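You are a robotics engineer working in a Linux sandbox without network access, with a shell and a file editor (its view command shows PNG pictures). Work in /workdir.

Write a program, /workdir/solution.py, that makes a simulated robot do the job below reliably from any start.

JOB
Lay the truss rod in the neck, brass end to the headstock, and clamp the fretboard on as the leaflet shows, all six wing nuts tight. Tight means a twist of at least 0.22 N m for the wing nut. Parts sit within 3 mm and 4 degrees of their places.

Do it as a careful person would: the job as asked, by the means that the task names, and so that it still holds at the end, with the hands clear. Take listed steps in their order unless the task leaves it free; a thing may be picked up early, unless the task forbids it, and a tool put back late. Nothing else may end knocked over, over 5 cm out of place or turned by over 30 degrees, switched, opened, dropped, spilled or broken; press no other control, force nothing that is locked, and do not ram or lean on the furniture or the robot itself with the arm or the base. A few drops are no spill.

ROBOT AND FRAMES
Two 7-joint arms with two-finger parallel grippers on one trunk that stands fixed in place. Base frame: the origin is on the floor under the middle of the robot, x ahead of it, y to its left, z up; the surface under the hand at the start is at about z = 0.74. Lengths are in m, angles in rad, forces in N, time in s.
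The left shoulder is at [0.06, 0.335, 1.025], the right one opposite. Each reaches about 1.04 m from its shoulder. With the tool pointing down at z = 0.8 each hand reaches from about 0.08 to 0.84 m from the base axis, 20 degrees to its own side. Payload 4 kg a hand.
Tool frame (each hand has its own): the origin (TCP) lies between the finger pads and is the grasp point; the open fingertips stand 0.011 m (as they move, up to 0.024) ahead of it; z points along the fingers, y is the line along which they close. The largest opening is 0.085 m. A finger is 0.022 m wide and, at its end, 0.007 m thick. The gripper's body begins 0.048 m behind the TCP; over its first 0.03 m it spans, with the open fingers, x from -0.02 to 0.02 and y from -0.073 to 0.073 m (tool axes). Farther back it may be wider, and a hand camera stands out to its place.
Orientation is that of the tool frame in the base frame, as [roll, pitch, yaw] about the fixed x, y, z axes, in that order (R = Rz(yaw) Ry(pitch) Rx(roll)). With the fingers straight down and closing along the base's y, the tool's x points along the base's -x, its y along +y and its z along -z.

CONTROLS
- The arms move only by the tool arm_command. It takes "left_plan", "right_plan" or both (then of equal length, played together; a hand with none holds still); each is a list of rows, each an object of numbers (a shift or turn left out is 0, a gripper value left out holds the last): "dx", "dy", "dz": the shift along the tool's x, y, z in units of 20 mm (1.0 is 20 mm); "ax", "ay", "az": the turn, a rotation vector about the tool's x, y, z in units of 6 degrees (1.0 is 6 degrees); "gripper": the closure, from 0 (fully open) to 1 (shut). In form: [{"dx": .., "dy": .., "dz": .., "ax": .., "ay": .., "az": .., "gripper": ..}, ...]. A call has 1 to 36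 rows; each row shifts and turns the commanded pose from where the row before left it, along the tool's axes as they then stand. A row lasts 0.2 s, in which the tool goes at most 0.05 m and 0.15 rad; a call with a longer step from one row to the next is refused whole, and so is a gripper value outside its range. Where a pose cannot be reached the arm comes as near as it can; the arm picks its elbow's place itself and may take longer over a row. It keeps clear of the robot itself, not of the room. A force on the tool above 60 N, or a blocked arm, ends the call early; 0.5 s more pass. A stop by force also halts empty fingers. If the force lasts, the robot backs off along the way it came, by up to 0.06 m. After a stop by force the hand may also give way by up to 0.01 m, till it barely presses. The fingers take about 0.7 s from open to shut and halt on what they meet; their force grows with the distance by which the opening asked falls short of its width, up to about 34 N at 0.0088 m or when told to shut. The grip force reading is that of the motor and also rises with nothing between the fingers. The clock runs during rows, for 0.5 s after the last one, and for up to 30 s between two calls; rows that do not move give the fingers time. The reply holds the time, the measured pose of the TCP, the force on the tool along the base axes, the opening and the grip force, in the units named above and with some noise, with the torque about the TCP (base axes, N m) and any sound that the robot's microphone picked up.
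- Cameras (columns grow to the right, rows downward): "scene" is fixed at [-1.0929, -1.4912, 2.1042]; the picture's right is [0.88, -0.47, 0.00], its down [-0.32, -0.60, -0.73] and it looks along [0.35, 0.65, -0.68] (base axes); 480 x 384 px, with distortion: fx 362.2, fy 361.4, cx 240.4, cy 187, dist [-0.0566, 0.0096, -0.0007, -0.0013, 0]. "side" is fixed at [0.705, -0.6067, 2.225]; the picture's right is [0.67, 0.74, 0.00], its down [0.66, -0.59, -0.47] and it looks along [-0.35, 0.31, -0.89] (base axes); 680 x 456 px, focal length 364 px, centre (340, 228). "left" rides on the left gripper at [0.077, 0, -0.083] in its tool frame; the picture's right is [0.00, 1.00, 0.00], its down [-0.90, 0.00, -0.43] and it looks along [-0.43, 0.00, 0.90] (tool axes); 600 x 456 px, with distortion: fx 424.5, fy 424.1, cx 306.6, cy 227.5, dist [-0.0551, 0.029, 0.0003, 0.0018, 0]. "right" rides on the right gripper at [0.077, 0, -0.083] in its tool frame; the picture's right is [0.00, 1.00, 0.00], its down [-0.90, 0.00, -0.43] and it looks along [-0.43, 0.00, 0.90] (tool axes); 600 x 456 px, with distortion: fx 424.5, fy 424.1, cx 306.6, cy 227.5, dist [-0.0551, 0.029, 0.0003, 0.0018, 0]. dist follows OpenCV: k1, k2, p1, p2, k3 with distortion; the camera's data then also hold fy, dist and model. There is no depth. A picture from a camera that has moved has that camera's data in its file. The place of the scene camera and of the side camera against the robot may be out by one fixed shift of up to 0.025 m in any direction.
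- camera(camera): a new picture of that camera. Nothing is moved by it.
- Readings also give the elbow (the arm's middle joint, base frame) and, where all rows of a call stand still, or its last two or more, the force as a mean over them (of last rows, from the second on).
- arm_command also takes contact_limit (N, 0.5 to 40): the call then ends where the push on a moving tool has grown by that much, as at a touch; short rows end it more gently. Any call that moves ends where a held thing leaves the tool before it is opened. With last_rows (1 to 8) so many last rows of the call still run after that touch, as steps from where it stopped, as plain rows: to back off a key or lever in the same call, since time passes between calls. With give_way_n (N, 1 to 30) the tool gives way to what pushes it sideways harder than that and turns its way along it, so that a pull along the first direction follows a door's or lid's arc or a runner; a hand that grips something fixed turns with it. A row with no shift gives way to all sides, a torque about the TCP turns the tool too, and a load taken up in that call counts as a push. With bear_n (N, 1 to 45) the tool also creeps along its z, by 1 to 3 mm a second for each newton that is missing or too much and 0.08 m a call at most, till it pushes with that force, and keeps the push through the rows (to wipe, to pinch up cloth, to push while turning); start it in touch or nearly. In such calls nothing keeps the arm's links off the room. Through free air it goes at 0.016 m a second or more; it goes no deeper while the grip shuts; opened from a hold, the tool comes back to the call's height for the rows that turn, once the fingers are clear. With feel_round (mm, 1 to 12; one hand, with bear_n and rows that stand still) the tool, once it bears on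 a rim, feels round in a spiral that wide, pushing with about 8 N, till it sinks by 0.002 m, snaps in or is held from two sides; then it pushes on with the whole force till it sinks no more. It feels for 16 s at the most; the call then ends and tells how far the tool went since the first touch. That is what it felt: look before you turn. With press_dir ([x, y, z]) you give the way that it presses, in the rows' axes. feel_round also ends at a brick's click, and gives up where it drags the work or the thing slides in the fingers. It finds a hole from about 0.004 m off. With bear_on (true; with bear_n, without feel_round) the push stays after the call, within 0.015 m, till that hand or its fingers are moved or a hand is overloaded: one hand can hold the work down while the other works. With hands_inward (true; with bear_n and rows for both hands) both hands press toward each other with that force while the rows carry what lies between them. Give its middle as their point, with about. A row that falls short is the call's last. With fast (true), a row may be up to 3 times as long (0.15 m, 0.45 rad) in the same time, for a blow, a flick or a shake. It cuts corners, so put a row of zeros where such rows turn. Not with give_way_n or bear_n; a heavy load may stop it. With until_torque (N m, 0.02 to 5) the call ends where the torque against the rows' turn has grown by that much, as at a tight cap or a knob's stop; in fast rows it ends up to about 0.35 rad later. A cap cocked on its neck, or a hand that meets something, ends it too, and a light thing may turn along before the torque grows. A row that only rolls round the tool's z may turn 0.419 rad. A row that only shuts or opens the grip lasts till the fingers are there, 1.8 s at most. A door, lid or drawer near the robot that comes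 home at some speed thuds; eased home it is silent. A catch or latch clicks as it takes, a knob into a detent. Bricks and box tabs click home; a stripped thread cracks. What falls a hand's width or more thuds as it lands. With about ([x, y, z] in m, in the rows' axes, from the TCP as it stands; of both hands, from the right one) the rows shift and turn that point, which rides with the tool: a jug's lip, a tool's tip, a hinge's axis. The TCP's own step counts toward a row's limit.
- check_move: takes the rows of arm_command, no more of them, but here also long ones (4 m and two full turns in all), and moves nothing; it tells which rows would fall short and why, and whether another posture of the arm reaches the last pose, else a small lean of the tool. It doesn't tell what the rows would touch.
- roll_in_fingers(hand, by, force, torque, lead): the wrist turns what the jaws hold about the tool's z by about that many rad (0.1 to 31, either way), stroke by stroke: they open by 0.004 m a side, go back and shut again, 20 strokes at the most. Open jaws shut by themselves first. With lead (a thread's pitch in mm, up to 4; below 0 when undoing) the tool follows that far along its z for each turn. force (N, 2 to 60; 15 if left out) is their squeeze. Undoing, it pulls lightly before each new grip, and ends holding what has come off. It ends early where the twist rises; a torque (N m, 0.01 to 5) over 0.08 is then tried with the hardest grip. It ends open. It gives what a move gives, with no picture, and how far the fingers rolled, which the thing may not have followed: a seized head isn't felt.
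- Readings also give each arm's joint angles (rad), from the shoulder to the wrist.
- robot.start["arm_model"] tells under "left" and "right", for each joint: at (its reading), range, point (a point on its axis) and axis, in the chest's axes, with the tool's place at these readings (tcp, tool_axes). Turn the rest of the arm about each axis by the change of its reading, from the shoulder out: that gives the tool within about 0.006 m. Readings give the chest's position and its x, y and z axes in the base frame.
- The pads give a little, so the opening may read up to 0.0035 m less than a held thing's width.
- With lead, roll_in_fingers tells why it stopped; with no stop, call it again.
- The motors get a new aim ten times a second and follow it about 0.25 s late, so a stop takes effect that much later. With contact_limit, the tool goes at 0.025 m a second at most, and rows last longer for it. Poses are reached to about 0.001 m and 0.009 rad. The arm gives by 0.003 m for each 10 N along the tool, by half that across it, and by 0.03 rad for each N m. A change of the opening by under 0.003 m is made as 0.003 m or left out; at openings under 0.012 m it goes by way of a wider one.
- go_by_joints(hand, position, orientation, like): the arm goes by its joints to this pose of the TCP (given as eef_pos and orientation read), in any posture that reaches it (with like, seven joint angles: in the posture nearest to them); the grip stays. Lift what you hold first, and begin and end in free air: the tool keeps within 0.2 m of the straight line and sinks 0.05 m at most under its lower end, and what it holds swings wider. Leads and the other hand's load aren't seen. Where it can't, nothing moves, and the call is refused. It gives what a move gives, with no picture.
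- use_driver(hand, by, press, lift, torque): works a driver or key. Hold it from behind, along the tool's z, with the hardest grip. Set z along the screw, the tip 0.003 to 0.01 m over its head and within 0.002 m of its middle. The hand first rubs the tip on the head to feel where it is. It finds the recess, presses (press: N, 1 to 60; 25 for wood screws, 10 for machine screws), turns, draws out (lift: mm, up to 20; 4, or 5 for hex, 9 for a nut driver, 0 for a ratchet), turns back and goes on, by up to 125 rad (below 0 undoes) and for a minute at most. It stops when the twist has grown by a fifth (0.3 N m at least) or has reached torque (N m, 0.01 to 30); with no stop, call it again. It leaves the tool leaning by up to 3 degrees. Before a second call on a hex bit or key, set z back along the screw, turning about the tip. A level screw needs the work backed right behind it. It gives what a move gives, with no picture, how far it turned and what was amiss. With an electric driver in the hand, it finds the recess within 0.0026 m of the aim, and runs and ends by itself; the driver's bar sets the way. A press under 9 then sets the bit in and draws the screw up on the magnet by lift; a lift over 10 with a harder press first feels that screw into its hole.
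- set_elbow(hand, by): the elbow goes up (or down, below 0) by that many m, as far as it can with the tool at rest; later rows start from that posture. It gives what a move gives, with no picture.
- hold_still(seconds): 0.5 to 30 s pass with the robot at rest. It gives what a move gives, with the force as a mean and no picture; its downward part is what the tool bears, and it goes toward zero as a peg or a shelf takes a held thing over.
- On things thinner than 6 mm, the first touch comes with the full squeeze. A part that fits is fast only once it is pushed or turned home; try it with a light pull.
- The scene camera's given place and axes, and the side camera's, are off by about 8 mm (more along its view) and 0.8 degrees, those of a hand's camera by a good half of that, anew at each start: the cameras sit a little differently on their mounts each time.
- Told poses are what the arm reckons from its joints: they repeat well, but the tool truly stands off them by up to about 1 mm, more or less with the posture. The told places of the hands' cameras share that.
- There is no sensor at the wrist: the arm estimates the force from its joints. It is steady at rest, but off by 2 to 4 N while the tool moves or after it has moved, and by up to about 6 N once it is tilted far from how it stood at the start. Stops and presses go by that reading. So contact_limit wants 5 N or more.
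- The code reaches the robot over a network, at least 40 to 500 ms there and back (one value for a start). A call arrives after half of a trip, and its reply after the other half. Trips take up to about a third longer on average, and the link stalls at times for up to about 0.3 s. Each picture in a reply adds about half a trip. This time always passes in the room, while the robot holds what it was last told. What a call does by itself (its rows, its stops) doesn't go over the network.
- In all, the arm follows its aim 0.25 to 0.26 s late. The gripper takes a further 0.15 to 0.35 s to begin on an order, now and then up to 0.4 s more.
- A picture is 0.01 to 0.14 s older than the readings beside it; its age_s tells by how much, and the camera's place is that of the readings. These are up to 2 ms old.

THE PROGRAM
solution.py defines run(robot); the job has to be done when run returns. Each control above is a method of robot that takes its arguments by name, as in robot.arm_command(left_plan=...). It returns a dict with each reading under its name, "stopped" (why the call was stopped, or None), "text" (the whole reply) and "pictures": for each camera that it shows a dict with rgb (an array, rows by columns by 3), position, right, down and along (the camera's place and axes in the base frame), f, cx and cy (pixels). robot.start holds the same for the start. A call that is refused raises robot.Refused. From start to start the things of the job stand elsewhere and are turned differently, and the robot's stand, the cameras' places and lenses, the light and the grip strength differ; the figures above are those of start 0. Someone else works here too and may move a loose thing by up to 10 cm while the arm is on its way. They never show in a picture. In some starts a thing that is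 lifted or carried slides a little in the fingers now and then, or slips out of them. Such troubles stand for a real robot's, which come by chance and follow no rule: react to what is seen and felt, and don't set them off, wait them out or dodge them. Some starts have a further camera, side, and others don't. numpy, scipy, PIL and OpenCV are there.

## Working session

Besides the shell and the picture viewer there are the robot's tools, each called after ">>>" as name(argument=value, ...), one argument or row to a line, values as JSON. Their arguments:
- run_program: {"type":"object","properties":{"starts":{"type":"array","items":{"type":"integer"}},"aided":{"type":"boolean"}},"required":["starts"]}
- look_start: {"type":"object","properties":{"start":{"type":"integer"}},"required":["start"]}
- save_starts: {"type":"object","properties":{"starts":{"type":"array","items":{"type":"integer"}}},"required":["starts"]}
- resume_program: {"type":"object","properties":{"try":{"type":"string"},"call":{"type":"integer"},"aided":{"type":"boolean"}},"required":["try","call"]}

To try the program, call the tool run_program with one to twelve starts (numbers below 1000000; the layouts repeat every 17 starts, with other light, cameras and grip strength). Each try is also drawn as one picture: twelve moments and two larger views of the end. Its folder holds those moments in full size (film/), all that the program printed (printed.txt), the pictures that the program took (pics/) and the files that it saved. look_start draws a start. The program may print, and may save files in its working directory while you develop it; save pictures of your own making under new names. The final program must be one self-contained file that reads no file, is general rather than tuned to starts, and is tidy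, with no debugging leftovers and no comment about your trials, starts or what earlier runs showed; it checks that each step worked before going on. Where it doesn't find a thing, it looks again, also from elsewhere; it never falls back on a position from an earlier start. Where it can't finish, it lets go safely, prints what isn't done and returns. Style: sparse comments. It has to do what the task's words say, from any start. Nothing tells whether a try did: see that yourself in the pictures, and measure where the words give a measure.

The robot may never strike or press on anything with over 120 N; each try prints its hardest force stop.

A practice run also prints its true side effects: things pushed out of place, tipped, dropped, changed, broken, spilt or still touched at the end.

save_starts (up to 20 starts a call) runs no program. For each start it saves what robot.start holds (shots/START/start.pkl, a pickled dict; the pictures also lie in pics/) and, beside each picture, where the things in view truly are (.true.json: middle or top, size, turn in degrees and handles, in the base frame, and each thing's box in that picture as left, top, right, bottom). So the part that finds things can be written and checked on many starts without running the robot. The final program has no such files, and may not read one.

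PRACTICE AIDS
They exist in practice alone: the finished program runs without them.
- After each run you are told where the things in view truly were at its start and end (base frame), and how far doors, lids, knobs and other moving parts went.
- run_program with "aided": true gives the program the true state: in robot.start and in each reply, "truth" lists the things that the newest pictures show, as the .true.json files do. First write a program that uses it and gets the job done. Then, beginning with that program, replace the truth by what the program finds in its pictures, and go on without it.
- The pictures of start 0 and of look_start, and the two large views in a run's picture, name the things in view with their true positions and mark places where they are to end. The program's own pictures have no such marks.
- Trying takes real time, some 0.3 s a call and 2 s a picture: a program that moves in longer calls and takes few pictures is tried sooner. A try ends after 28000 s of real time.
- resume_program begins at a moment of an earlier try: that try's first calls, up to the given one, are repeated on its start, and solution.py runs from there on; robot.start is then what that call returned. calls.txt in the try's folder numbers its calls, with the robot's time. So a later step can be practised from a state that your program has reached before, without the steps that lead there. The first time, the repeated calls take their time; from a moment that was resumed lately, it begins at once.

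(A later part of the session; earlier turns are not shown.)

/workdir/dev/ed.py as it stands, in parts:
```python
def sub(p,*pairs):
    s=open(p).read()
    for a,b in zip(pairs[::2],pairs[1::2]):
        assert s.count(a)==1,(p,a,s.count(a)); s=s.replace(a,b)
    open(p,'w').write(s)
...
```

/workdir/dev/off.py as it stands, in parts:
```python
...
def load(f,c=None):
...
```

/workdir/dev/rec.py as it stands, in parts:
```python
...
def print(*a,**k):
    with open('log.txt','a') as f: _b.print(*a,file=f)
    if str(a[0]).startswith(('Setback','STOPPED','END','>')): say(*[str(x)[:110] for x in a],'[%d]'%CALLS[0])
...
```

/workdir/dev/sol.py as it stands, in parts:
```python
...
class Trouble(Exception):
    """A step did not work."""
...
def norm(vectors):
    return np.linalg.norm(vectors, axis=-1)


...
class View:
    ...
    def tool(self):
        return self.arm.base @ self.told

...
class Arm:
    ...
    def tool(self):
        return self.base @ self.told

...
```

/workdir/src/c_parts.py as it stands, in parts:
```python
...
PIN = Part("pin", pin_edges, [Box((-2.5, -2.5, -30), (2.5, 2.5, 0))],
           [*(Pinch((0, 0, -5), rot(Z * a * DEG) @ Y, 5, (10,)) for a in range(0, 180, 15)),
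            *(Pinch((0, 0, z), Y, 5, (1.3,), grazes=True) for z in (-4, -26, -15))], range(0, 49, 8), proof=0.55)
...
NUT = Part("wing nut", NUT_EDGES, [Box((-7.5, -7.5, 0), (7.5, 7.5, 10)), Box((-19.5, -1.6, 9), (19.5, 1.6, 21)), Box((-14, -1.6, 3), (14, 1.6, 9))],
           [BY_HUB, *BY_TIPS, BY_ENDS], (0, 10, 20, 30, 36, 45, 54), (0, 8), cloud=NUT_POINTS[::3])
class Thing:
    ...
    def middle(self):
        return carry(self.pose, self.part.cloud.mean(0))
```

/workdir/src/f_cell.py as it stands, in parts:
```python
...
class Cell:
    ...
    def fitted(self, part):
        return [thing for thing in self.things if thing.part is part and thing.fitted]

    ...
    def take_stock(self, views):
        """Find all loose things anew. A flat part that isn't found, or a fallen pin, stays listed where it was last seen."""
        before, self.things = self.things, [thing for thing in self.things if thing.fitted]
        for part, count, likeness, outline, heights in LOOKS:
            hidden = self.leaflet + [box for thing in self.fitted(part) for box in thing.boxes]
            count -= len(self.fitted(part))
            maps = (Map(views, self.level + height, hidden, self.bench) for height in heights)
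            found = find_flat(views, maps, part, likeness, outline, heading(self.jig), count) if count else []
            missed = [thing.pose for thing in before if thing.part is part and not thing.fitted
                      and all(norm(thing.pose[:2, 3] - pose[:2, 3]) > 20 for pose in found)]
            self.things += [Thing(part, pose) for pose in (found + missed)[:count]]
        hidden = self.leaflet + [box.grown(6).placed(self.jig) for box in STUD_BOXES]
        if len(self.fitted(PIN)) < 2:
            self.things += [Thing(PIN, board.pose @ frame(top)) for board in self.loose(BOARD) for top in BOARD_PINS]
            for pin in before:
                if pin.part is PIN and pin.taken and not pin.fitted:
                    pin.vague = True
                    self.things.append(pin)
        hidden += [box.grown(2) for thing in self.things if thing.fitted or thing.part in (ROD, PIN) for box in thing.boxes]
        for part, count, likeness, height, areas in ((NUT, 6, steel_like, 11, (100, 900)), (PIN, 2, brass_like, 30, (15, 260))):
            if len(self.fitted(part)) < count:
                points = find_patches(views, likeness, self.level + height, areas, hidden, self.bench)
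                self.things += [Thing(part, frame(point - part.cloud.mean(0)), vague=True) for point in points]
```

```bash
cd /workdir && python3 - <<'E'
import sys; sys.path.insert(0,'dev')
from ed import *
sub('src/f_cell.py',"            if len(self.fitted(part)) < count:\n                points","            if len(self.fitted(part)) < count and (before or part is NUT):\n                points")
E
cat > dev/x7.py <<'E'
# recovery test: each pin falls once from the moving hand at a random point of its carry
_play3=Arm.play; RNG=np.random.default_rng(); DONE=set()
def _drop(self,poses,opening=None,**o):
    if self.load and self.load.part is PIN and self.cell.step_no not in DONE and not o and norm((poses[-1]-self.aim)[:2,3])>50:
        DONE.add(self.cell.step_no)
        k=RNG.integers(0,min(max(len(poses)-3,1),6)); pin=self.load; self.load=None
        some=poses[:k+3]; _play3(self,some,[None]*k+[self.opening+8]*(len(some)-k)); pin.pose=self.tool@self.in_hand
        print('> dropping pin at %d/%d %s'%(k,len(poses),pin.middle.round()))
        raise Trouble('the pin slipped out of the fingers')
    return _play3(self,poses,opening,**o)
Arm.play=_drop
E
python3 dev/build.py LAST=3 rec.py x7.py go.py
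```

```text
(no output)
```

>>> run_program(
  starts=[0,1,2,4,5,8],
)

```text
start 0: the program ran to its end; ended at 1627 s after 839 calls; force stops 0; side effects: none; picture: runs/058_start0/film.png
truly, at the start (base frame, m): blue truss rod middle [0.773, 0.376, 0.745], turned -89.0 degrees; slotted rosewood fretboard middle [0.697, 0.354, 0.76], turned -86.0 degrees; long maple caul middle [0.689, -0.137, 0.752], turned -92.0 degrees; brass locating pin middle [0.604, -0.231, 0.766], turned -88.0 degrees; brass locating pin middle [0.606, -0.287, 0.766], turned -88.0 degrees; red clamp bar middle [0.758, 0.031, 0.746], turned -8.0 degrees; red clamp bar middle [0.759, -0.156, 0.746], turned 0.0 degrees; red clamp bar middle [0.879, -0.212, 0.746], turned 5.0 degrees; wing nut middle [0.433, -0.005, 0.748], turned -54.0 degrees; wing nut middle [0.694, -0.403, 0.748], turned 45.0 degrees; wing nut middle [0.761, -0.27, 0.748], turned 4.0 degrees; wing nut middle [0.545, -0.194, 0.757], turned -39.0 degrees; wing nut middle [0.774, -0.331, 0.748], turned 120.0 degrees; wing nut board middle [0.557, -0.261, 0.75], turned -88.0 degrees; neck clamping jig middle [0.557, 0.19, 0.79], turned -90.0 degrees; short brace middle [0.567, -0.564, 0.745], turned 0.0 degrees
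truly, at the end (base frame, m): blue truss rod middle [0.557, 0.114, 0.783], turned -90.0 degrees; slotted rosewood fretboard middle [0.697, 0.354, 0.76], turned -86.0 degrees; long maple caul middle [0.689, -0.137, 0.752], turned -92.0 degrees; red clamp bar middle [0.758, 0.031, 0.746], turned -8.0 degrees; red clamp bar middle [0.759, -0.156, 0.746], turned 0.0 degrees; red clamp bar middle [0.879, -0.212, 0.746], turned 5.0 degrees; wing nut middle [0.433, -0.005, 0.748], turned -54.0 degrees; wing nut middle [0.694, -0.403, 0.748], turned 45.0 degrees; wing nut middle [0.761, -0.27, 0.748], turned 4.0 degrees; wing nut middle [0.32, -0.107, 0.748], turned -87.0 degrees; wing nut middle [0.335, 0.003, 0.748], turned 150.0 degrees; wing nut middle [0.774, -0.331, 0.748], turned 120.0 degrees; short tone bar middle [0.432, -0.608, 0.747], turned 2.0 degrees; long tone bar middle [0.442, -0.652, 0.747], turned -1.0 degrees; short brace middle [0.567, -0.564, 0.745], turned 0.0 degrees; red-marked cross brace middle [0.497, -0.698, 0.747], turned 0.0 degrees
 [ 636. -162.  742.] [389]
> push pin True from [ 604. -157.  742.] to [ 641. -157.  742.] [400]
> push pin True from [ 602. -158.  742.] to [ 639. -148.  742.] [411]
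> push pin True from [ 598. -163.  742.] to [ 636. -163.  742.] [422]
Setback: the pin can't be taken where it lies. [422]
> push pin True from [ 598. -162.  742.] to [ 636. -162.  742.] [463]
> push pin True from [ 598. -162.  742.] to [ 636. -162.  742.] [474]
> push pin True from [ 598. -163.  742.] to [ 636. -163.  742.] [485]
> push pin True from [ 603. -157.  742.] to [ 641. -157.  742.] [496]
> push pin True from [ 598. -162.  742.] to [ 636. -162.  742.] [507]
> push pin True from [ 598. -163.  742.] to [ 636. -163.  742.] [518]
> push pin True from [ 603. -157.  742.] to [ 641. -157.  742.] [529]
Setback: the pin can't be taken where it lies. [529]
> push pin True from [ 598. -162.  742.] to [ 636. -162.  742.] [558]
> push pin True from [ 604. -157.  742.] to [ 642. -157.  742.] [572]
> push pin True from [ 598. -163.  742.] to [ 636. -163.  742.] [583]
> push pin True from [ 607. -154.  742.] to [ 643. -144.  742.] [594]
> push pin True from [ 598. -163.  742.] to [ 636. -163.  742.] [608]
> push pin True from [ 598. -163.  742.] to [ 636. -163.  742.] [619]
> push pin True from [ 598. -163.  742.] to [ 636. -163.  742.] [630]
Setback: the pin can't be taken where it lies. [630]
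> push pin True from [ 598. -162.  742.] to [ 636. -162.  742.] [674]
> push pin True from [ 598. -162.  742.] to [ 636. -162.  742.] [685]
> push pin True from [ 598. -163.  742.] to [ 636. -163.  742.] [696]
> push pin True from [ 607. -153.  742.] to [ 644. -144.  742.] [707]
> push pin True from [ 598. -163.  742.] to [ 636. -163.  742.] [718]
> push pin True from [ 598. -162.  742.] to [ 636. -162.  742.] [729]
> push pin True from [ 603. -157.  742.] to [ 641. -157.  742.] [740]
Setback: the pin can't be taken where it lies. [740]
> push pin True from [ 598. -163.  742.] to [ 636. -163.  742.] [769]
> push pin True from [ 604. -157.  742.] to [ 642. -157.  742.] [780]
> push pin True from [ 598. -163.  742.] to [ 636. -163.  742.] [791]
> push pin True from [ 604. -157.  742.] to [ 642. -157.  742.] [802]
> push pin True from [ 598. -163.  742.] to [ 636. -163.  742.] [813]
> push pin True from [ 598. -163.  742.] to [ 636. -163.  742.] [824]
> push pin True from [ 607. -154.  742.] to [ 643. -144.  742.] [835]
Setback: the pin can't be taken where it lies. [835]
END t=1627 calls 839 NOT DONE 1 [839]

start 1: the program ran to its end; ended at 1226 s after 836 calls; force stops 0; side effects: none; picture: runs/058_start1/film.png
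truly, at the start (base frame, m): blue truss rod middle [0.75, 0.329, 0.745], turned -89.0 degrees; slotted rosewood fretboard middle [0.679, 0.37, 0.76], turned -89.0 degrees; long maple caul middle [0.682, -0.139, 0.752], turned -91.0 degrees; brass locating pin middle [0.58, -0.224, 0.766], turned -86.0 degrees; brass locating pin middle [0.584, -0.28, 0.766], turned -86.0 degrees; red clamp bar middle [0.757, 0.01, 0.746], turned 0.0 degrees; red clamp bar middle [0.773, -0.173, 0.746], turned 179.0 degrees; red clamp bar middle [0.781, -0.378, 0.746], turned 164.0 degrees; wing nut middle [0.587, -0.412, 0.748], turned -131.0 degrees; wing nut middle [0.387, -0.269, 0.748], turned 166.0 degrees; wing nut middle [0.38, -0.386, 0.748], turned -76.0 degrees; wing nut middle [0.516, -0.24, 0.757], turned 133.0 degrees; wing nut middle [0.747, -0.063, 0.75], turned 80.0 degrees; wing nut middle [0.919, -0.142, 0.748], turned -78.0 degrees; neck clamping jig middle [0.557, 0.19, 0.79], turned -90.0 degrees; wing nut board middle [0.534, -0.256, 0.75], turned -86.0 degrees
truly, at the end (base frame, m): blue truss rod middle [0.557, 0.114, 0.783], turned -90.0 degrees; slotted rosewood fretboard middle [0.679, 0.37, 0.76], turned -89.0 degrees; long maple caul middle [0.682, -0.139, 0.752], turned -91.0 degrees; red clamp bar middle [0.757, 0.01, 0.746], turned 0.0 degrees; red clamp bar middle [0.773, -0.173, 0.746], turned 179.0 degrees; red clamp bar middle [0.781, -0.378, 0.746], turned 164.0 degrees; wing nut middle [0.587, -0.412, 0.748], turned -131.0 degrees; wing nut middle [0.387, -0.269, 0.748], turned 166.0 degrees; wing nut middle [0.38, -0.386, 0.748], turned -76.0 degrees; wing nut middle [0.515, -0.243, 0.757], turned 134.0 degrees; wing nut middle [0.747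, -0.063, 0.75], turned 80.0 degrees; wing nut middle [0.919, -0.142, 0.748], turned -78.0 degrees; short tone bar middle [0.432, -0.608, 0.747], turned 2.0 degrees; long tone bar middle [0.442, -0.652, 0.747], turned -1.0 degrees; short brace middle [0.567, -0.564, 0.745], turned 0.0 degrees; red-marked cross brace middle [0.497, -0.698, 0.747], turned 0.0 degrees
rom [ 613. -187.  742.] to [ 628. -201.  742.] [371]
> push pin True from [ 614. -187.  742.] to [ 628. -201.  742.] [382]
> push pin True from [ 614. -187.  742.] to [ 628. -201.  742.] [393]
Setback: the pin can't be taken where it lies. [393]
> push pin True from [ 613. -187.  742.] to [ 627. -201.  742.] [422]
> push pin True from [ 613. -187.  742.] to [ 628. -201.  742.] [433]
> push pin True from [ 614. -187.  742.] to [ 628. -201.  742.] [444]
> push pin True from [ 613. -187.  742.] to [ 628. -201.  742.] [455]
> push pin True from [ 613. -187.  742.] to [ 628. -201.  742.] [466]
> push pin True from [ 613. -187.  742.] to [ 627. -201.  742.] [480]
> push pin True from [ 613. -187.  742.] to [ 628. -201.  742.] [491]
Setback: the pin can't be taken where it lies. [491]
> push pin True from [ 613. -186.  742.] to [ 627. -201.  742.] [532]
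> push pin True from [ 613. -187.  742.] to [ 628. -201.  742.] [543]
> push pin True from [ 613. -187.  742.] to [ 628. -201.  742.] [554]
> push pin True from [ 613. -186.  742.] to [ 628. -201.  742.] [565]
> push pin True from [ 613. -187.  742.] to [ 628. -201.  742.] [576]
> push pin True from [ 613. -187.  742.] to [ 628. -201.  742.] [587]
> push pin True from [ 613. -187.  742.] to [ 628. -201.  742.] [598]
Setback: the pin can't be taken where it lies. [598]
> push pin True from [ 613. -186.  742.] to [ 630. -176.  742.] [626]
> push pin True from [ 613. -186.  742.] to [ 631. -176.  742.] [637]
> push pin True from [ 613. -186.  742.] to [ 631. -176.  742.] [648]
> push pin True from [ 613. -186.  742.] to [ 628. -201.  742.] [659]
> push pin True from [ 613. -186.  742.] to [ 628. -201.  742.] [670]
> push pin True from [ 614. -187.  742.] to [ 628. -201.  742.] [681]
> push pin True from [ 613. -187.  742.] to [ 628. -201.  742.] [692]
Setback: the pin can't be taken where it lies. [692]
> push pin True from [ 613. -186.  742.] to [ 628. -201.  742.] [733]
> push pin True from [ 613. -187.  742.] to [ 628. -201.  742.] [744]
> push pin True from [ 613. -187.  742.] to [ 628. -201.  742.] [755]
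> push pin True from [ 613. -187.  742.] to [ 628. -201.  742.] [769]
> push pin True from [ 613. -186.  742.] to [ 628. -201.  742.] [780]
> push pin True from [ 613. -186.  742.] to [ 628. -201.  742.] [794]
> push pin True from [ 613. -186.  742.] to [ 627. -201.  742.] [808]
Setback: the pin can't be taken where it lies. [808]
Setback: the pin is not where it was. [832]
END t=1226 calls 836 NOT DONE 1 [836]

start 2: the program ran to its end; ended at 1005 s after 475 calls; force stops 0; side effects: none; picture: runs/058_start2/film.png
truly, at the start (base frame, m): blue truss rod middle [0.767, 0.288, 0.745], turned -88.0 degrees; slotted rosewood fretboard middle [0.69, 0.287, 0.76], turned -95.0 degrees; long maple caul middle [0.674, -0.21, 0.752], turned -92.0 degrees; brass locating pin middle [0.6, -0.292, 0.766], turned -90.0 degrees; brass locating pin middle [0.6, -0.348, 0.766], turned -90.0 degrees; red clamp bar middle [0.748, -0.031, 0.746], turned 7.0 degrees; red clamp bar middle [0.9, -0.296, 0.746], turned -169.0 degrees; red clamp bar middle [0.817, -0.347, 0.746], turned -26.0 degrees; wing nut middle [0.502, -0.462, 0.748], turned 50.0 degrees; wing nut middle [0.753, -0.461, 0.748], turned 152.0 degrees; wing nut middle [0.743, -0.194, 0.748], turned 116.0 degrees; wing nut middle [0.666, -0.502, 0.748], turned -155.0 degrees; short brace middle [0.567, -0.614, 0.745], turned 0.0 degrees; wing nut board middle [0.552, -0.32, 0.75], turned -90.0 degrees; neck clamping jig middle [0.557, 0.14, 0.79], turned -90.0 degrees; short brace middle [0.587, -0.658, 0.745], turned 3.0 degrees
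truly, at the end (base frame, m): blue truss rod middle [0.557, 0.064, 0.783], turned -90.0 degrees; slotted rosewood fretboard middle [0.69, 0.287, 0.76], turned -95.0 degrees; long maple caul middle [0.674, -0.21, 0.752], turned -92.0 degrees; red clamp bar middle [0.748, -0.031, 0.746], turned 7.0 degrees; red clamp bar middle [0.9, -0.296, 0.746], turned -169.0 degrees; red clamp bar middle [0.817, -0.347, 0.746], turned -26.0 degrees; wing nut middle [0.502, -0.462, 0.748], turned 50.0 degrees; wing nut middle [0.416, -0.381, 0.748], turned 71.0 degrees; wing nut middle [0.753, -0.461, 0.748], turned 152.0 degrees; wing nut middle [0.369, -0.216, 0.748], turned -84.0 degrees; short tone bar middle [0.432, -0.658, 0.747], turned 2.0 degrees; long tone bar middle [0.442, -0.702, 0.747], turned -1.0 degrees; short brace middle [0.567, -0.614, 0.745], turned 0.0 degrees; red-marked cross brace middle [0.497, -0.748, 0.747], turned 0.0 degrees; short brace middle [0.607, -0.702, 0.745], turned -2.0 degrees; hardware board middle [0.562, 0.785, 0.75], turned -90.0 degrees
> dropping pin at 0/7 [ 576. -229.  811.] [107]
Setback: the pin slipped out of the fingers. [107]
Setback: the pin is not where it was. [175]
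Setback: the pin is not where it was. [199]
Setback: the pin is not where it was. [235]
Setback: the pin is not where it was. [259]
> dropping pin at 2/22 [ 585. -227.  812.] [301]
Setback: the pin slipped out of the fingers. [301]
Setback: the pin is not where it was. [330]
Setback: the pin is not where it was. [364]
> push pin True from [ 575. -267.  751.] to [ 556. -234.  751.] [393]
> push pin True from [ 558. -292.  751.] to [ 527. -238.  751.] [404]
> push pin True from [ 558. -292.  751.] to [ 527. -238.  751.] [415]
> push pin True from [ 559. -291.  751.] to [ 527. -237.  751.] [429]
> push pin True from [ 559. -292.  751.] to [ 527. -238.  751.] [443]
> push pin True from [ 558. -292.  751.] to [ 527. -238.  751.] [457]
> push pin True from [ 558. -291.  751.] to [ 527. -238.  751.] [471]
Setback: the pin can't be taken where it lies. [471]
END t=1005 calls 475 NOT DONE 1 [475]

start 4: the program ran to its end; ended at 903 s after 460 calls; force stops 0; side effects: none; picture: runs/058_start4/film.png
truly, at the start (base frame, m): blue truss rod middle [0.746, 0.335, 0.745], turned -92.0 degrees; slotted rosewood fretboard middle [0.679, 0.375, 0.76], turned -91.0 degrees; long maple caul middle [0.674, -0.137, 0.752], turned -89.0 degrees; brass locating pin middle [0.6, -0.242, 0.766], turned -90.0 degrees; brass locating pin middle [0.6, -0.298, 0.766], turned -90.0 degrees; red clamp bar middle [0.757, 0.033, 0.746], turned -178.0 degrees; red clamp bar middle [0.892, -0.2, 0.746], turned -130.0 degrees; red clamp bar middle [0.889, -0.343, 0.746], turned -117.0 degrees; wing nut middle [0.598, -0.445, 0.748], turned -92.0 degrees; wing nut middle [0.532, -0.235, 0.757], turned 3.0 degrees; wing nut middle [0.398, -0.244, 0.748], turned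 -75.0 degrees; wing nut middle [0.464, -0.416, 0.748], turned 0.0 degrees; wing nut middle [0.738, -0.12, 0.748], turned 106.0 degrees; wing nut middle [0.759, -0.193, 0.748], turned 56.0 degrees; neck clamping jig middle [0.557, 0.19, 0.79], turned -90.0 degrees; wing nut board middle [0.552, -0.27, 0.75], turned -90.0 degrees
truly, at the end (base frame, m): blue truss rod middle [0.557, 0.114, 0.783], turned -90.0 degrees; slotted rosewood fretboard middle [0.679, 0.375, 0.76], turned -91.0 degrees; long maple caul middle [0.674, -0.137, 0.752], turned -89.0 degrees; red clamp bar middle [0.757, 0.033, 0.746], turned -178.0 degrees; red clamp bar middle [0.892, -0.2, 0.746], turned -130.0 degrees; red clamp bar middle [0.889, -0.343, 0.746], turned -117.0 degrees; wing nut middle [0.598, -0.445, 0.748], turned -92.0 degrees; wing nut middle [0.398, -0.244, 0.748], turned -75.0 degrees; wing nut middle [0.464, -0.416, 0.748], turned 0.0 degrees; short tone bar middle [0.432, -0.608, 0.747], turned 2.0 degrees; long tone bar middle [0.442, -0.652, 0.747], turned -1.0 degrees; red-marked cross brace middle [0.497, -0.698, 0.747], turned 0.0 degrees; short brace middle [0.607, -0.652, 0.745], turned -2.0 degrees; black speed knob middle [0.429, 0.811, 0.747], turned -90.0 degrees; black speed knob middle [0.367, 0.823, 0.747], turned -90.0 degrees; hardware board middle [0.562, 0.835, 0.75], turned -90.0 degrees
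> dropping pin at 0/7 [ 577. -180.  811.] [102]
Setback: the pin slipped out of the fingers. [102]
Setback: the pin slipped out of the fingers. [147]
> dropping pin at 5/22 [575. -76. 811.] [211]
Setback: the pin slipped out of the fingers. [211]
Setback: the pin is not where it was. [253]
Setback: the pin is not where it was. [280]
Setback: the pin is not where it was. [319]
Setback: the pin is not where it was. [346]
> push pin True from [ 580. -130.  768.] to [ 618. -130.  768.] [390]
> push pin False from [ 630. -143.  742.] to [ 630. -143.  742.] [396]
Setback: the pin can't be taken where it lies. [396]
> push pin False from [ 630. -144.  742.] to [ 630. -144.  742.] [420]
Setback: the pin can't be taken where it lies. [420]
> push pin False from [ 630. -143.  742.] to [ 630. -143.  742.] [456]
Setback: the pin can't be taken where it lies. [456]
END t=903 calls 460 NOT DONE 1 [460]

start 5: the program ran to its end; ended at 1651 s after 807 calls; force stops 0; side effects: none; picture: runs/058_start5/film.png
truly, at the start (base frame, m): blue truss rod middle [0.772, 0.327, 0.745], turned -90.0 degrees; slotted rosewood fretboard middle [0.685, 0.388, 0.76], turned -90.0 degrees; long maple caul middle [0.684, -0.15, 0.752], turned -90.0 degrees; brass locating pin middle [0.591, -0.225, 0.766], turned -89.0 degrees; brass locating pin middle [0.592, -0.281, 0.766], turned -89.0 degrees; red clamp bar middle [0.741, 0.006, 0.746], turned -3.0 degrees; red clamp bar middle [0.813, -0.14, 0.746], turned 91.0 degrees; red clamp bar middle [0.888, -0.305, 0.746], turned 143.0 degrees; wing nut middle [0.396, -0.246, 0.748], turned -1.0 degrees; wing nut middle [0.387, -0.072, 0.748], turned 78.0 degrees; wing nut middle [0.337, -0.133, 0.748], turned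 -15.0 degrees; wing nut middle [0.764, -0.22, 0.748], turned -138.0 degrees; wing nut middle [0.569, -0.417, 0.748], turned -123.0 degrees; wing nut middle [0.75, -0.298, 0.748], turned -122.0 degrees; neck clamping jig middle [0.557, 0.19, 0.79], turned -90.0 degrees; wing nut board middle [0.544, -0.254, 0.75], turned -89.0 degrees
truly, at the end (base frame, m): blue truss rod middle [0.557, 0.114, 0.783], turned -90.0 degrees; slotted rosewood fretboard middle [0.685, 0.388, 0.76], turned -90.0 degrees; long maple caul middle [0.684, -0.15, 0.752], turned -90.0 degrees; red clamp bar middle [0.741, 0.006, 0.746], turned -3.0 degrees; red clamp bar middle [0.813, -0.14, 0.746], turned 91.0 degrees; red clamp bar middle [0.888, -0.305, 0.746], turned 143.0 degrees; wing nut middle [0.396, -0.246, 0.748], turned -1.0 degrees; wing nut middle [0.387, -0.072, 0.748], turned 78.0 degrees; wing nut middle [0.337, -0.133, 0.748], turned -15.0 degrees; wing nut middle [0.569, -0.417, 0.748], turned -123.0 degrees; short tone bar middle [0.432, -0.608, 0.747], turned 2.0 degrees; long tone bar middle [0.442, -0.652, 0.747], turned -1.0 degrees; short brace middle [0.567, -0.564, 0.745], turned 0.0 degrees; red-marked cross brace middle [0.497, -0.698, 0.747], turned 0.0 degrees; black speed knob middle [0.429, 0.811, 0.747], turned -90.0 degrees; knurled thumb bolt middle [0.617, 0.775, 0.762], turned -90.0 degrees
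54.  742.] to [ 622. -154.  742.] [274]
> push pin True from [ 584. -154.  742.] to [ 622. -154.  742.] [285]
> push pin True from [ 584. -154.  742.] to [ 622. -154.  742.] [296]
> push pin True from [ 584. -154.  742.] to [ 622. -154.  742.] [307]
> push pin True from [ 584. -154.  742.] to [ 621. -154.  742.] [318]
Setback: the pin can't be taken where it lies. [318]
> push pin False from [ 583. -155.  742.] to [ 583. -155.  742.] [386]
Setback: the pin can't be taken where it lies. [386]
> push pin True from [ 584. -154.  742.] to [ 621. -154.  742.] [415]
> push pin True from [ 584. -154.  742.] to [ 621. -154.  742.] [426]
> push pin True from [ 584. -154.  742.] to [ 621. -154.  742.] [437]
> push pin True from [ 584. -154.  742.] to [ 622. -154.  742.] [448]
> push pin True from [ 584. -154.  742.] to [ 621. -154.  742.] [459]
> push pin True from [ 584. -154.  742.] to [ 621. -154.  742.] [470]
> push pin True from [ 584. -154.  742.] to [ 622. -154.  742.] [481]
Setback: the pin can't be taken where it lies. [481]
Setback: the pin is not where it was. [517]
> push pin True from [ 584. -154.  742.] to [ 621. -154.  742.] [546]
> push pin True from [ 584. -154.  742.] to [ 622. -154.  742.] [557]
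> push pin True from [ 584. -154.  742.] to [ 621. -154.  742.] [568]
> push pin True from [ 584. -154.  742.] to [ 622. -154.  742.] [579]
> push pin True from [ 584. -154.  742.] to [ 622. -154.  742.] [590]
> push pin True from [ 584. -154.  742.] to [ 622. -154.  742.] [601]
> push pin True from [ 584. -154.  742.] to [ 621. -154.  742.] [612]
Setback: the pin can't be taken where it lies. [612]
> push pin False from [ 583. -154.  742.] to [ 583. -154.  742.] [648]
Setback: the pin can't be taken where it lies. [648]
Setback: the pin is not where it was. [672]
> push pin False from [ 583. -155.  742.] to [ 583. -155.  742.] [708]
Setback: the pin can't be taken where it lies. [708]
> push pin True from [ 584. -154.  742.] to [ 621. -154.  742.] [737]
> push pin True from [ 584. -154.  742.] to [ 621. -154.  742.] [748]
> push pin True from [ 584. -154.  742.] to [ 622. -154.  742.] [759]
> push pin True from [ 584. -155.  742.] to [ 621. -155.  742.] [770]
> push pin True from [ 584. -154.  742.] to [ 621. -154.  742.] [781]
> push pin True from [ 584. -155.  742.] to [ 621. -155.  742.] [792]
> push pin True from [ 584. -154.  742.] to [ 622. -154.  742.] [803]
Setback: the pin can't be taken where it lies. [803]
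END t=1651 calls 807 NOT DONE 1 [807]

start 8: the program ran to its end; ended at 1792 s after 1015 calls; force stops 0; side effects: none; picture: runs/058_start8/film.png
truly, at the start (base frame, m): blue truss rod middle [0.749, 0.447, 0.745], turned -92.0 degrees; slotted rosewood fretboard middle [0.678, 0.454, 0.76], turned -89.0 degrees; long maple caul middle [0.676, -0.084, 0.752], turned -87.0 degrees; brass locating pin middle [0.592, -0.127, 0.766], turned -88.0 degrees; brass locating pin middle [0.594, -0.182, 0.766], turned -88.0 degrees; red clamp bar middle [0.752, 0.149, 0.746], turned 8.0 degrees; red clamp bar middle [0.878, -0.162, 0.746], turned 103.0 degrees; red clamp bar middle [0.9, -0.238, 0.746], turned 103.0 degrees; wing nut middle [0.809, -0.071, 0.748], turned 148.0 degrees; wing nut middle [0.308, -0.003, 0.748], turned -99.0 degrees; wing nut middle [0.358, 0.126, 0.748], turned -31.0 degrees; wing nut middle [0.47, -0.25, 0.748], turned 13.0 degrees; wing nut middle [0.6, -0.3, 0.748], turned -133.0 degrees; wing nut middle [0.75, -0.221, 0.748], turned 65.0 degrees; neck clamping jig middle [0.557, 0.29, 0.79], turned -90.0 degrees; wing nut board middle [0.545, -0.156, 0.75], turned -88.0 degrees
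truly, at the end (base frame, m): blue truss rod middle [0.557, 0.214, 0.783], turned -90.0 degrees; slotted rosewood fretboard middle [0.678, 0.454, 0.76], turned -89.0 degrees; long maple caul middle [0.676, -0.084, 0.752], turned -87.0 degrees; brass locating pin middle [0.545, 0.01, 0.792], turned -75.0 degrees; red clamp bar middle [0.752, 0.149, 0.746], turned 8.0 degrees; red clamp bar middle [0.878, -0.162, 0.746], turned 103.0 degrees; red clamp bar middle [0.9, -0.238, 0.746], turned 103.0 degrees; wing nut middle [0.809, -0.071, 0.748], turned 148.0 degrees; wing nut middle [0.308, -0.003, 0.748], turned -99.0 degrees; wing nut middle [0.358, 0.126, 0.748], turned -31.0 degrees; wing nut middle [0.467, -0.252, 0.748], turned 11.0 degrees; wing nut middle [0.6, -0.3, 0.748], turned -133.0 degrees; wing nut middle [0.75, -0.221, 0.748], turned 65.0 degrees; long tone bar middle [0.442, -0.552, 0.747], turned -1.0 degrees; short tone bar middle [0.432, -0.508, 0.747], turned 2.0 degrees; red-marked cross brace middle [0.497, -0.598, 0.747], turned 0.0 degrees
 pin True from [619. -81. 742.] to [634. -67. 742.] [503]
> push pin True from [619. -81. 742.] to [634. -67. 742.] [514]
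> push pin True from [619. -81. 742.] to [634. -67. 742.] [525]
> push pin True from [619. -81. 742.] to [634. -67. 742.] [536]
> push pin True from [619. -81. 742.] to [634. -67. 742.] [547]
Setback: the pin can't be taken where it lies. [547]
> push pin True from [619. -81. 742.] to [634. -67. 742.] [588]
> push pin True from [619. -81. 742.] to [634. -67. 742.] [599]
> push pin True from [619. -81. 742.] to [634. -67. 742.] [610]
> push pin True from [620. -81. 742.] to [634. -67. 742.] [621]
> push pin True from [619. -81. 742.] to [634. -67. 742.] [632]
> push pin True from [619. -81. 742.] to [634. -67. 742.] [643]
> push pin True from [619. -81. 742.] to [634. -67. 742.] [654]
Setback: the pin can't be taken where it lies. [654]
Setback: the pin is not where it was. [678]
> push pin True from [619. -81. 742.] to [634. -67. 742.] [719]
> push pin True from [619. -81. 742.] to [634. -67. 742.] [730]
> push pin True from [619. -81. 742.] to [634. -67. 742.] [741]
> push pin True from [619. -81. 742.] to [634. -67. 742.] [752]
> push pin True from [619. -81. 742.] to [634. -67. 742.] [763]
> push pin True from [619. -81. 742.] to [634. -67. 742.] [774]
> push pin True from [619. -81. 742.] to [634. -67. 742.] [785]
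Setback: the pin can't be taken where it lies. [785]
> push pin True from [619. -81. 742.] to [634. -67. 742.] [814]
> push pin True from [619. -81. 742.] to [634. -67. 742.] [825]
> push pin True from [620. -81. 742.] to [634. -67. 742.] [836]
> push pin True from [619. -81. 742.] to [634. -67. 742.] [847]
> push pin True from [619. -81. 742.] to [634. -67. 742.] [858]
> push pin True from [619. -81. 742.] to [634. -67. 742.] [869]
> push pin True from [619. -81. 742.] to [634. -67. 742.] [880]
Setback: the pin can't be taken where it lies. [880]
> push pin True from [619. -81. 742.] to [634. -67. 742.] [921]
> push pin True from [619. -81. 742.] to [634. -67. 742.] [932]
> push pin True from [619. -81. 742.] to [634. -67. 742.] [943]
> push pin True from [619. -81. 742.] to [634. -67. 742.] [954]
> push pin True from [620. -81. 742.] to [634. -67. 742.] [965]
> push pin True from [619. -81. 742.] to [634. -67. 742.] [976]
> push pin True from [619. -81. 742.] to [634. -67. 742.] [987]
Setback: the pin can't be taken where it lies. [987]
Setback: the pin is not where it was. [1011]
END t=1792 calls 1015 NOT DONE 1 [1015]
```

```bash
cd /workdir && for s in 0 1 2 4 5 8; do echo == $s; grep -E "dropping|stock|locate pin|take |push|stopped|lowered|seated|grazed|got width" runs/058_start$s/log.txt | sed -E 's/ (boar|fret|caul|bar|nut|rod)\([^)]*\)//g; s/the commanded pose.*//' | cut -c1-135 | sed -n '/dropping/,$p' | head -14; done
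```

```text
== 0
> dropping pin at 1/8 [ 574. -160.  812.]
   [107] seated pin False share 0.09 off 0.2 [ 0.  -0.1  0.  -0.  -0.  -0. ]
   [135] stock pin(607,-287,765) pin(605,-231,765) pin(574,-160,812) pin(673,-334,770) pin(711,54,770) pin(596,-217,770)
   [141] locate pin True share 0.98 at [ 598. -215.  775.] moved 70.3
  [141] take pin [ 597.76 -215.25  790.34] yaw 0.0 tilt 0.0 right: width 5 open 17 lean 0 twist -1.3 stretch 557 cost 0.7 -> goal tilt 
     got width 4.7
   [154] stopped: stopped in row 2 (right hand): it sank and bears again, or is held from two sides; 
   [154] lowered True: off [-0.4 -0.6 -0.8] F [-0.2 -0.9  4. ]
   [159] seated pin True share 0.96 off 0.3 [-0.   0.2  0.2 -0.  -0.   0. ]
   [168] locate pin False share 0.00 at [711.  54. 770.] moved 0.0
   [184] stock pin(607,-287,765) pin(605,-231,765)
  [190] take pin [ 606.03 -286.84  780.17] yaw 91.7 tilt 0.0 right: width 5 open 17 lean 24 twist -0.1 stretch 419 cost 1.5 -> goal til
     got width 4.7
> dropping pin at 2/22 [ 591. -172.  812.]
== 1
> dropping pin at 0/6 [ 562. -156.  811.]
   [107] seated pin False share 0.00 off 0.0 [ 0. -0. -0.  0. -0.  0.]
   [135] stock pin(585,-280,765) pin(580,-224,765) pin(562,-156,811)
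   [144] locate pin True share 0.50 at [ 579. -217.  776.] moved 72.4
  [144] take pin [ 578.6  -217.42  790.81] yaw 0.0 tilt 0.0 left: width 5 open 17 lean 32 twist -0.0 stretch 587 cost 1.6 -> goal tilt 
     got width 4.8
   [161] lowered True: off [ 0.4 -0.4  0.9] F [0.3 1.9 2.1]
   [168] seated pin True share 1.00 off 0.1 [ 0.1  0.1 -0.1  0.   0.  -0. ]
   [178] locate pin True share 0.68 at [ 584. -279.  766.] moved 1.5
  [178] take pin [ 583.78 -279.35  780.85] yaw 94.3 tilt 0.0 right: width 5 open 17 lean 24 twist 0.3 stretch 403 cost 1.5 -> goal tilt
     got width 4.8
> dropping pin at 3/21 [ 575. -130.  813.]
   [193] seated pin False share 0.16 off 2.4 [-0.4  0.5  2.3  0.   0.   0. ]
   [207] stock pin(585,-280,765) pin(581,-224,765) pin(575,-130,813)
== 2
> dropping pin at 0/7 [ 576. -229.  811.]
   [112] seated pin False share 0.00 off 0.0 [ 0. -0. -0. -0. -0. -0.]
   [140] stock pin(599,-348,765) pin(599,-292,765) pin(576,-229,811) pin(710,120,770) pin(217,-34,770) pin(596,-272,770)
   [146] locate pin True share 0.77 at [ 594. -277.  775.] moved 62.7
  [146] take pin [ 594.23 -276.99  790.48] yaw 0.0 tilt 0.0 right: width 5 open 17 lean 0 twist -1.4 stretch 544 cost 0.8 -> goal tilt 
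     got width 4.7
   [158] lowered True: off [-0.1 -0.4 -0.9] F [-0.8 -0.2  3.4]
   [163] seated pin True share 1.00 off 0.3 [ 0.  -0.3 -0.1  0.   0.   0. ]
   [175] locate pin False share 0.25 at [710. 120. 770.] moved 0.0
   [191] stock pin(600,-348,766) pin(600,-292,766) pin(217,361,770)
   [199] locate pin False share 0.00 at [217. 361. 770.] moved 0.0
   [227] stock pin(599,-348,765) pin(599,-292,765) pin(711,119,770) pin(217,173,770) pin(218,263,770) pin(218,284,770)
   [235] locate pin False share 0.00 at [218. 263. 770.] moved 0.0
   [251] stock pin(600,-348,765) pin(600,-292,765) pin(217,407,770)
== 4
> dropping pin at 0/7 [ 577. -180.  811.]
   [107] seated pin False share 0.01 off 0.0 [-0.  0.  0. -0. -0. -0.]
   [135] stock pin(600,-298,765) pin(600,-242,765) pin(577,-180,811) pin(591,-235,770)
   [141] locate pin True share 0.77 at [ 595. -233.  775.] moved 66.0
  [141] take pin [ 595.24 -232.98  790.36] yaw 0.0 tilt 0.0 right: width 5 open 17 lean 24 twist -0.9 stretch 457 cost 1.3 -> goal tilt
   [147] stopped: stopped in row 5 (right hand): the held thing left the tool; 
   [165] stock pin(601,-298,765) pin(600,-242,765) pin(595,-232,820)
   [171] locate pin True share 0.92 at [ 596. -233.  778.] moved 42.6
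  [171] take pin [ 595.52 -232.85  792.67] yaw 0.0 tilt 0.0 right: width 5 open 17 lean 16 twist -0.5 stretch 473 cost 1.0 -> goal tilt
     got width 4.8
   [186] lowered True: off [0.2 0.1 1.9] F [-1.7 -1.7  5.2]
   [193] seated pin True share 1.00 off 0.4 [-0.1 -0.2  0.3  0.  -0.  -0. ]
  [203] take pin [ 599.04 -298.38  781.22] yaw 90.1 tilt 0.0 right: width 5 open 17 lean 24 twist -0.1 stretch 412 cost 1.5 -> goal til
     got width 4.8
== 5
> dropping pin at 2/6 [ 549. -104.  812.]
   [115] seated pin False share 0.00 off 0.0 [ 0.  0.  0.  0.  0. -0.]
   [143] stock pin(592,-281,765) pin(591,-225,765) pin(549,-104,812) pin(576,-153,770)
   [152] locate pin True share 0.59 at [ 566. -152.  755.] moved 77.1
> push pin True from [ 566. -152.  755.] to [ 629. -152.  755.]
   [163] locate pin True share 0.79 at [ 584. -154.  742.] moved 46.9
> push pin True from [ 584. -154.  742.] to [ 621. -154.  742.]
   [174] locate pin True share 0.78 at [ 584. -154.  742.] moved 37.9
> push pin True from [ 584. -154.  742.] to [ 621. -154.  742.]
   [185] locate pin True share 0.78 at [ 584. -154.  742.] moved 37.7
> push pin True from [ 584. -154.  742.] to [ 621. -154.  742.]
   [196] locate pin True share 0.82 at [ 584. -155.  742.] moved 37.9
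> push pin True from [ 584. -155.  742.] to [ 621. -155.  742.]
   [207] locate pin True share 0.78 at [ 584. -155.  742.] moved 37.6
== 8
> dropping pin at 1/6 [558. -31. 810.]
   [120] seated pin False share 0.00 off 0.0 [ 0.  0. -0. -0.  0.  0.]
   [146] stock pin(593,-183,765) pin(591,-127,765) pin(558,-31,810) pin(581,-82,770)
   [152] locate pin True share 0.85 at [583. -78. 751.] moved 79.9
> push pin True from [583. -78. 751.] to [621. -78. 751.]
   [163] locate pin True share 0.90 at [620. -81. 742.] moved 8.8
> push pin True from [620. -81. 742.] to [634. -67. 742.]
   [174] locate pin True share 0.90 at [619. -81. 742.] moved 20.6
> push pin True from [619. -81. 742.] to [634. -67. 742.]
   [184] locate pin True share 0.93 at [619. -81. 742.] moved 20.2
> push pin True from [619. -81. 742.] to [634. -67. 742.]
   [195] locate pin True share 0.88 at [620. -81. 742.] moved 20.2
> push pin True from [620. -81. 742.] to [634. -67. 742.]
   [206] locate pin True share 0.85 at [620. -81. 742.] moved 20.2
```

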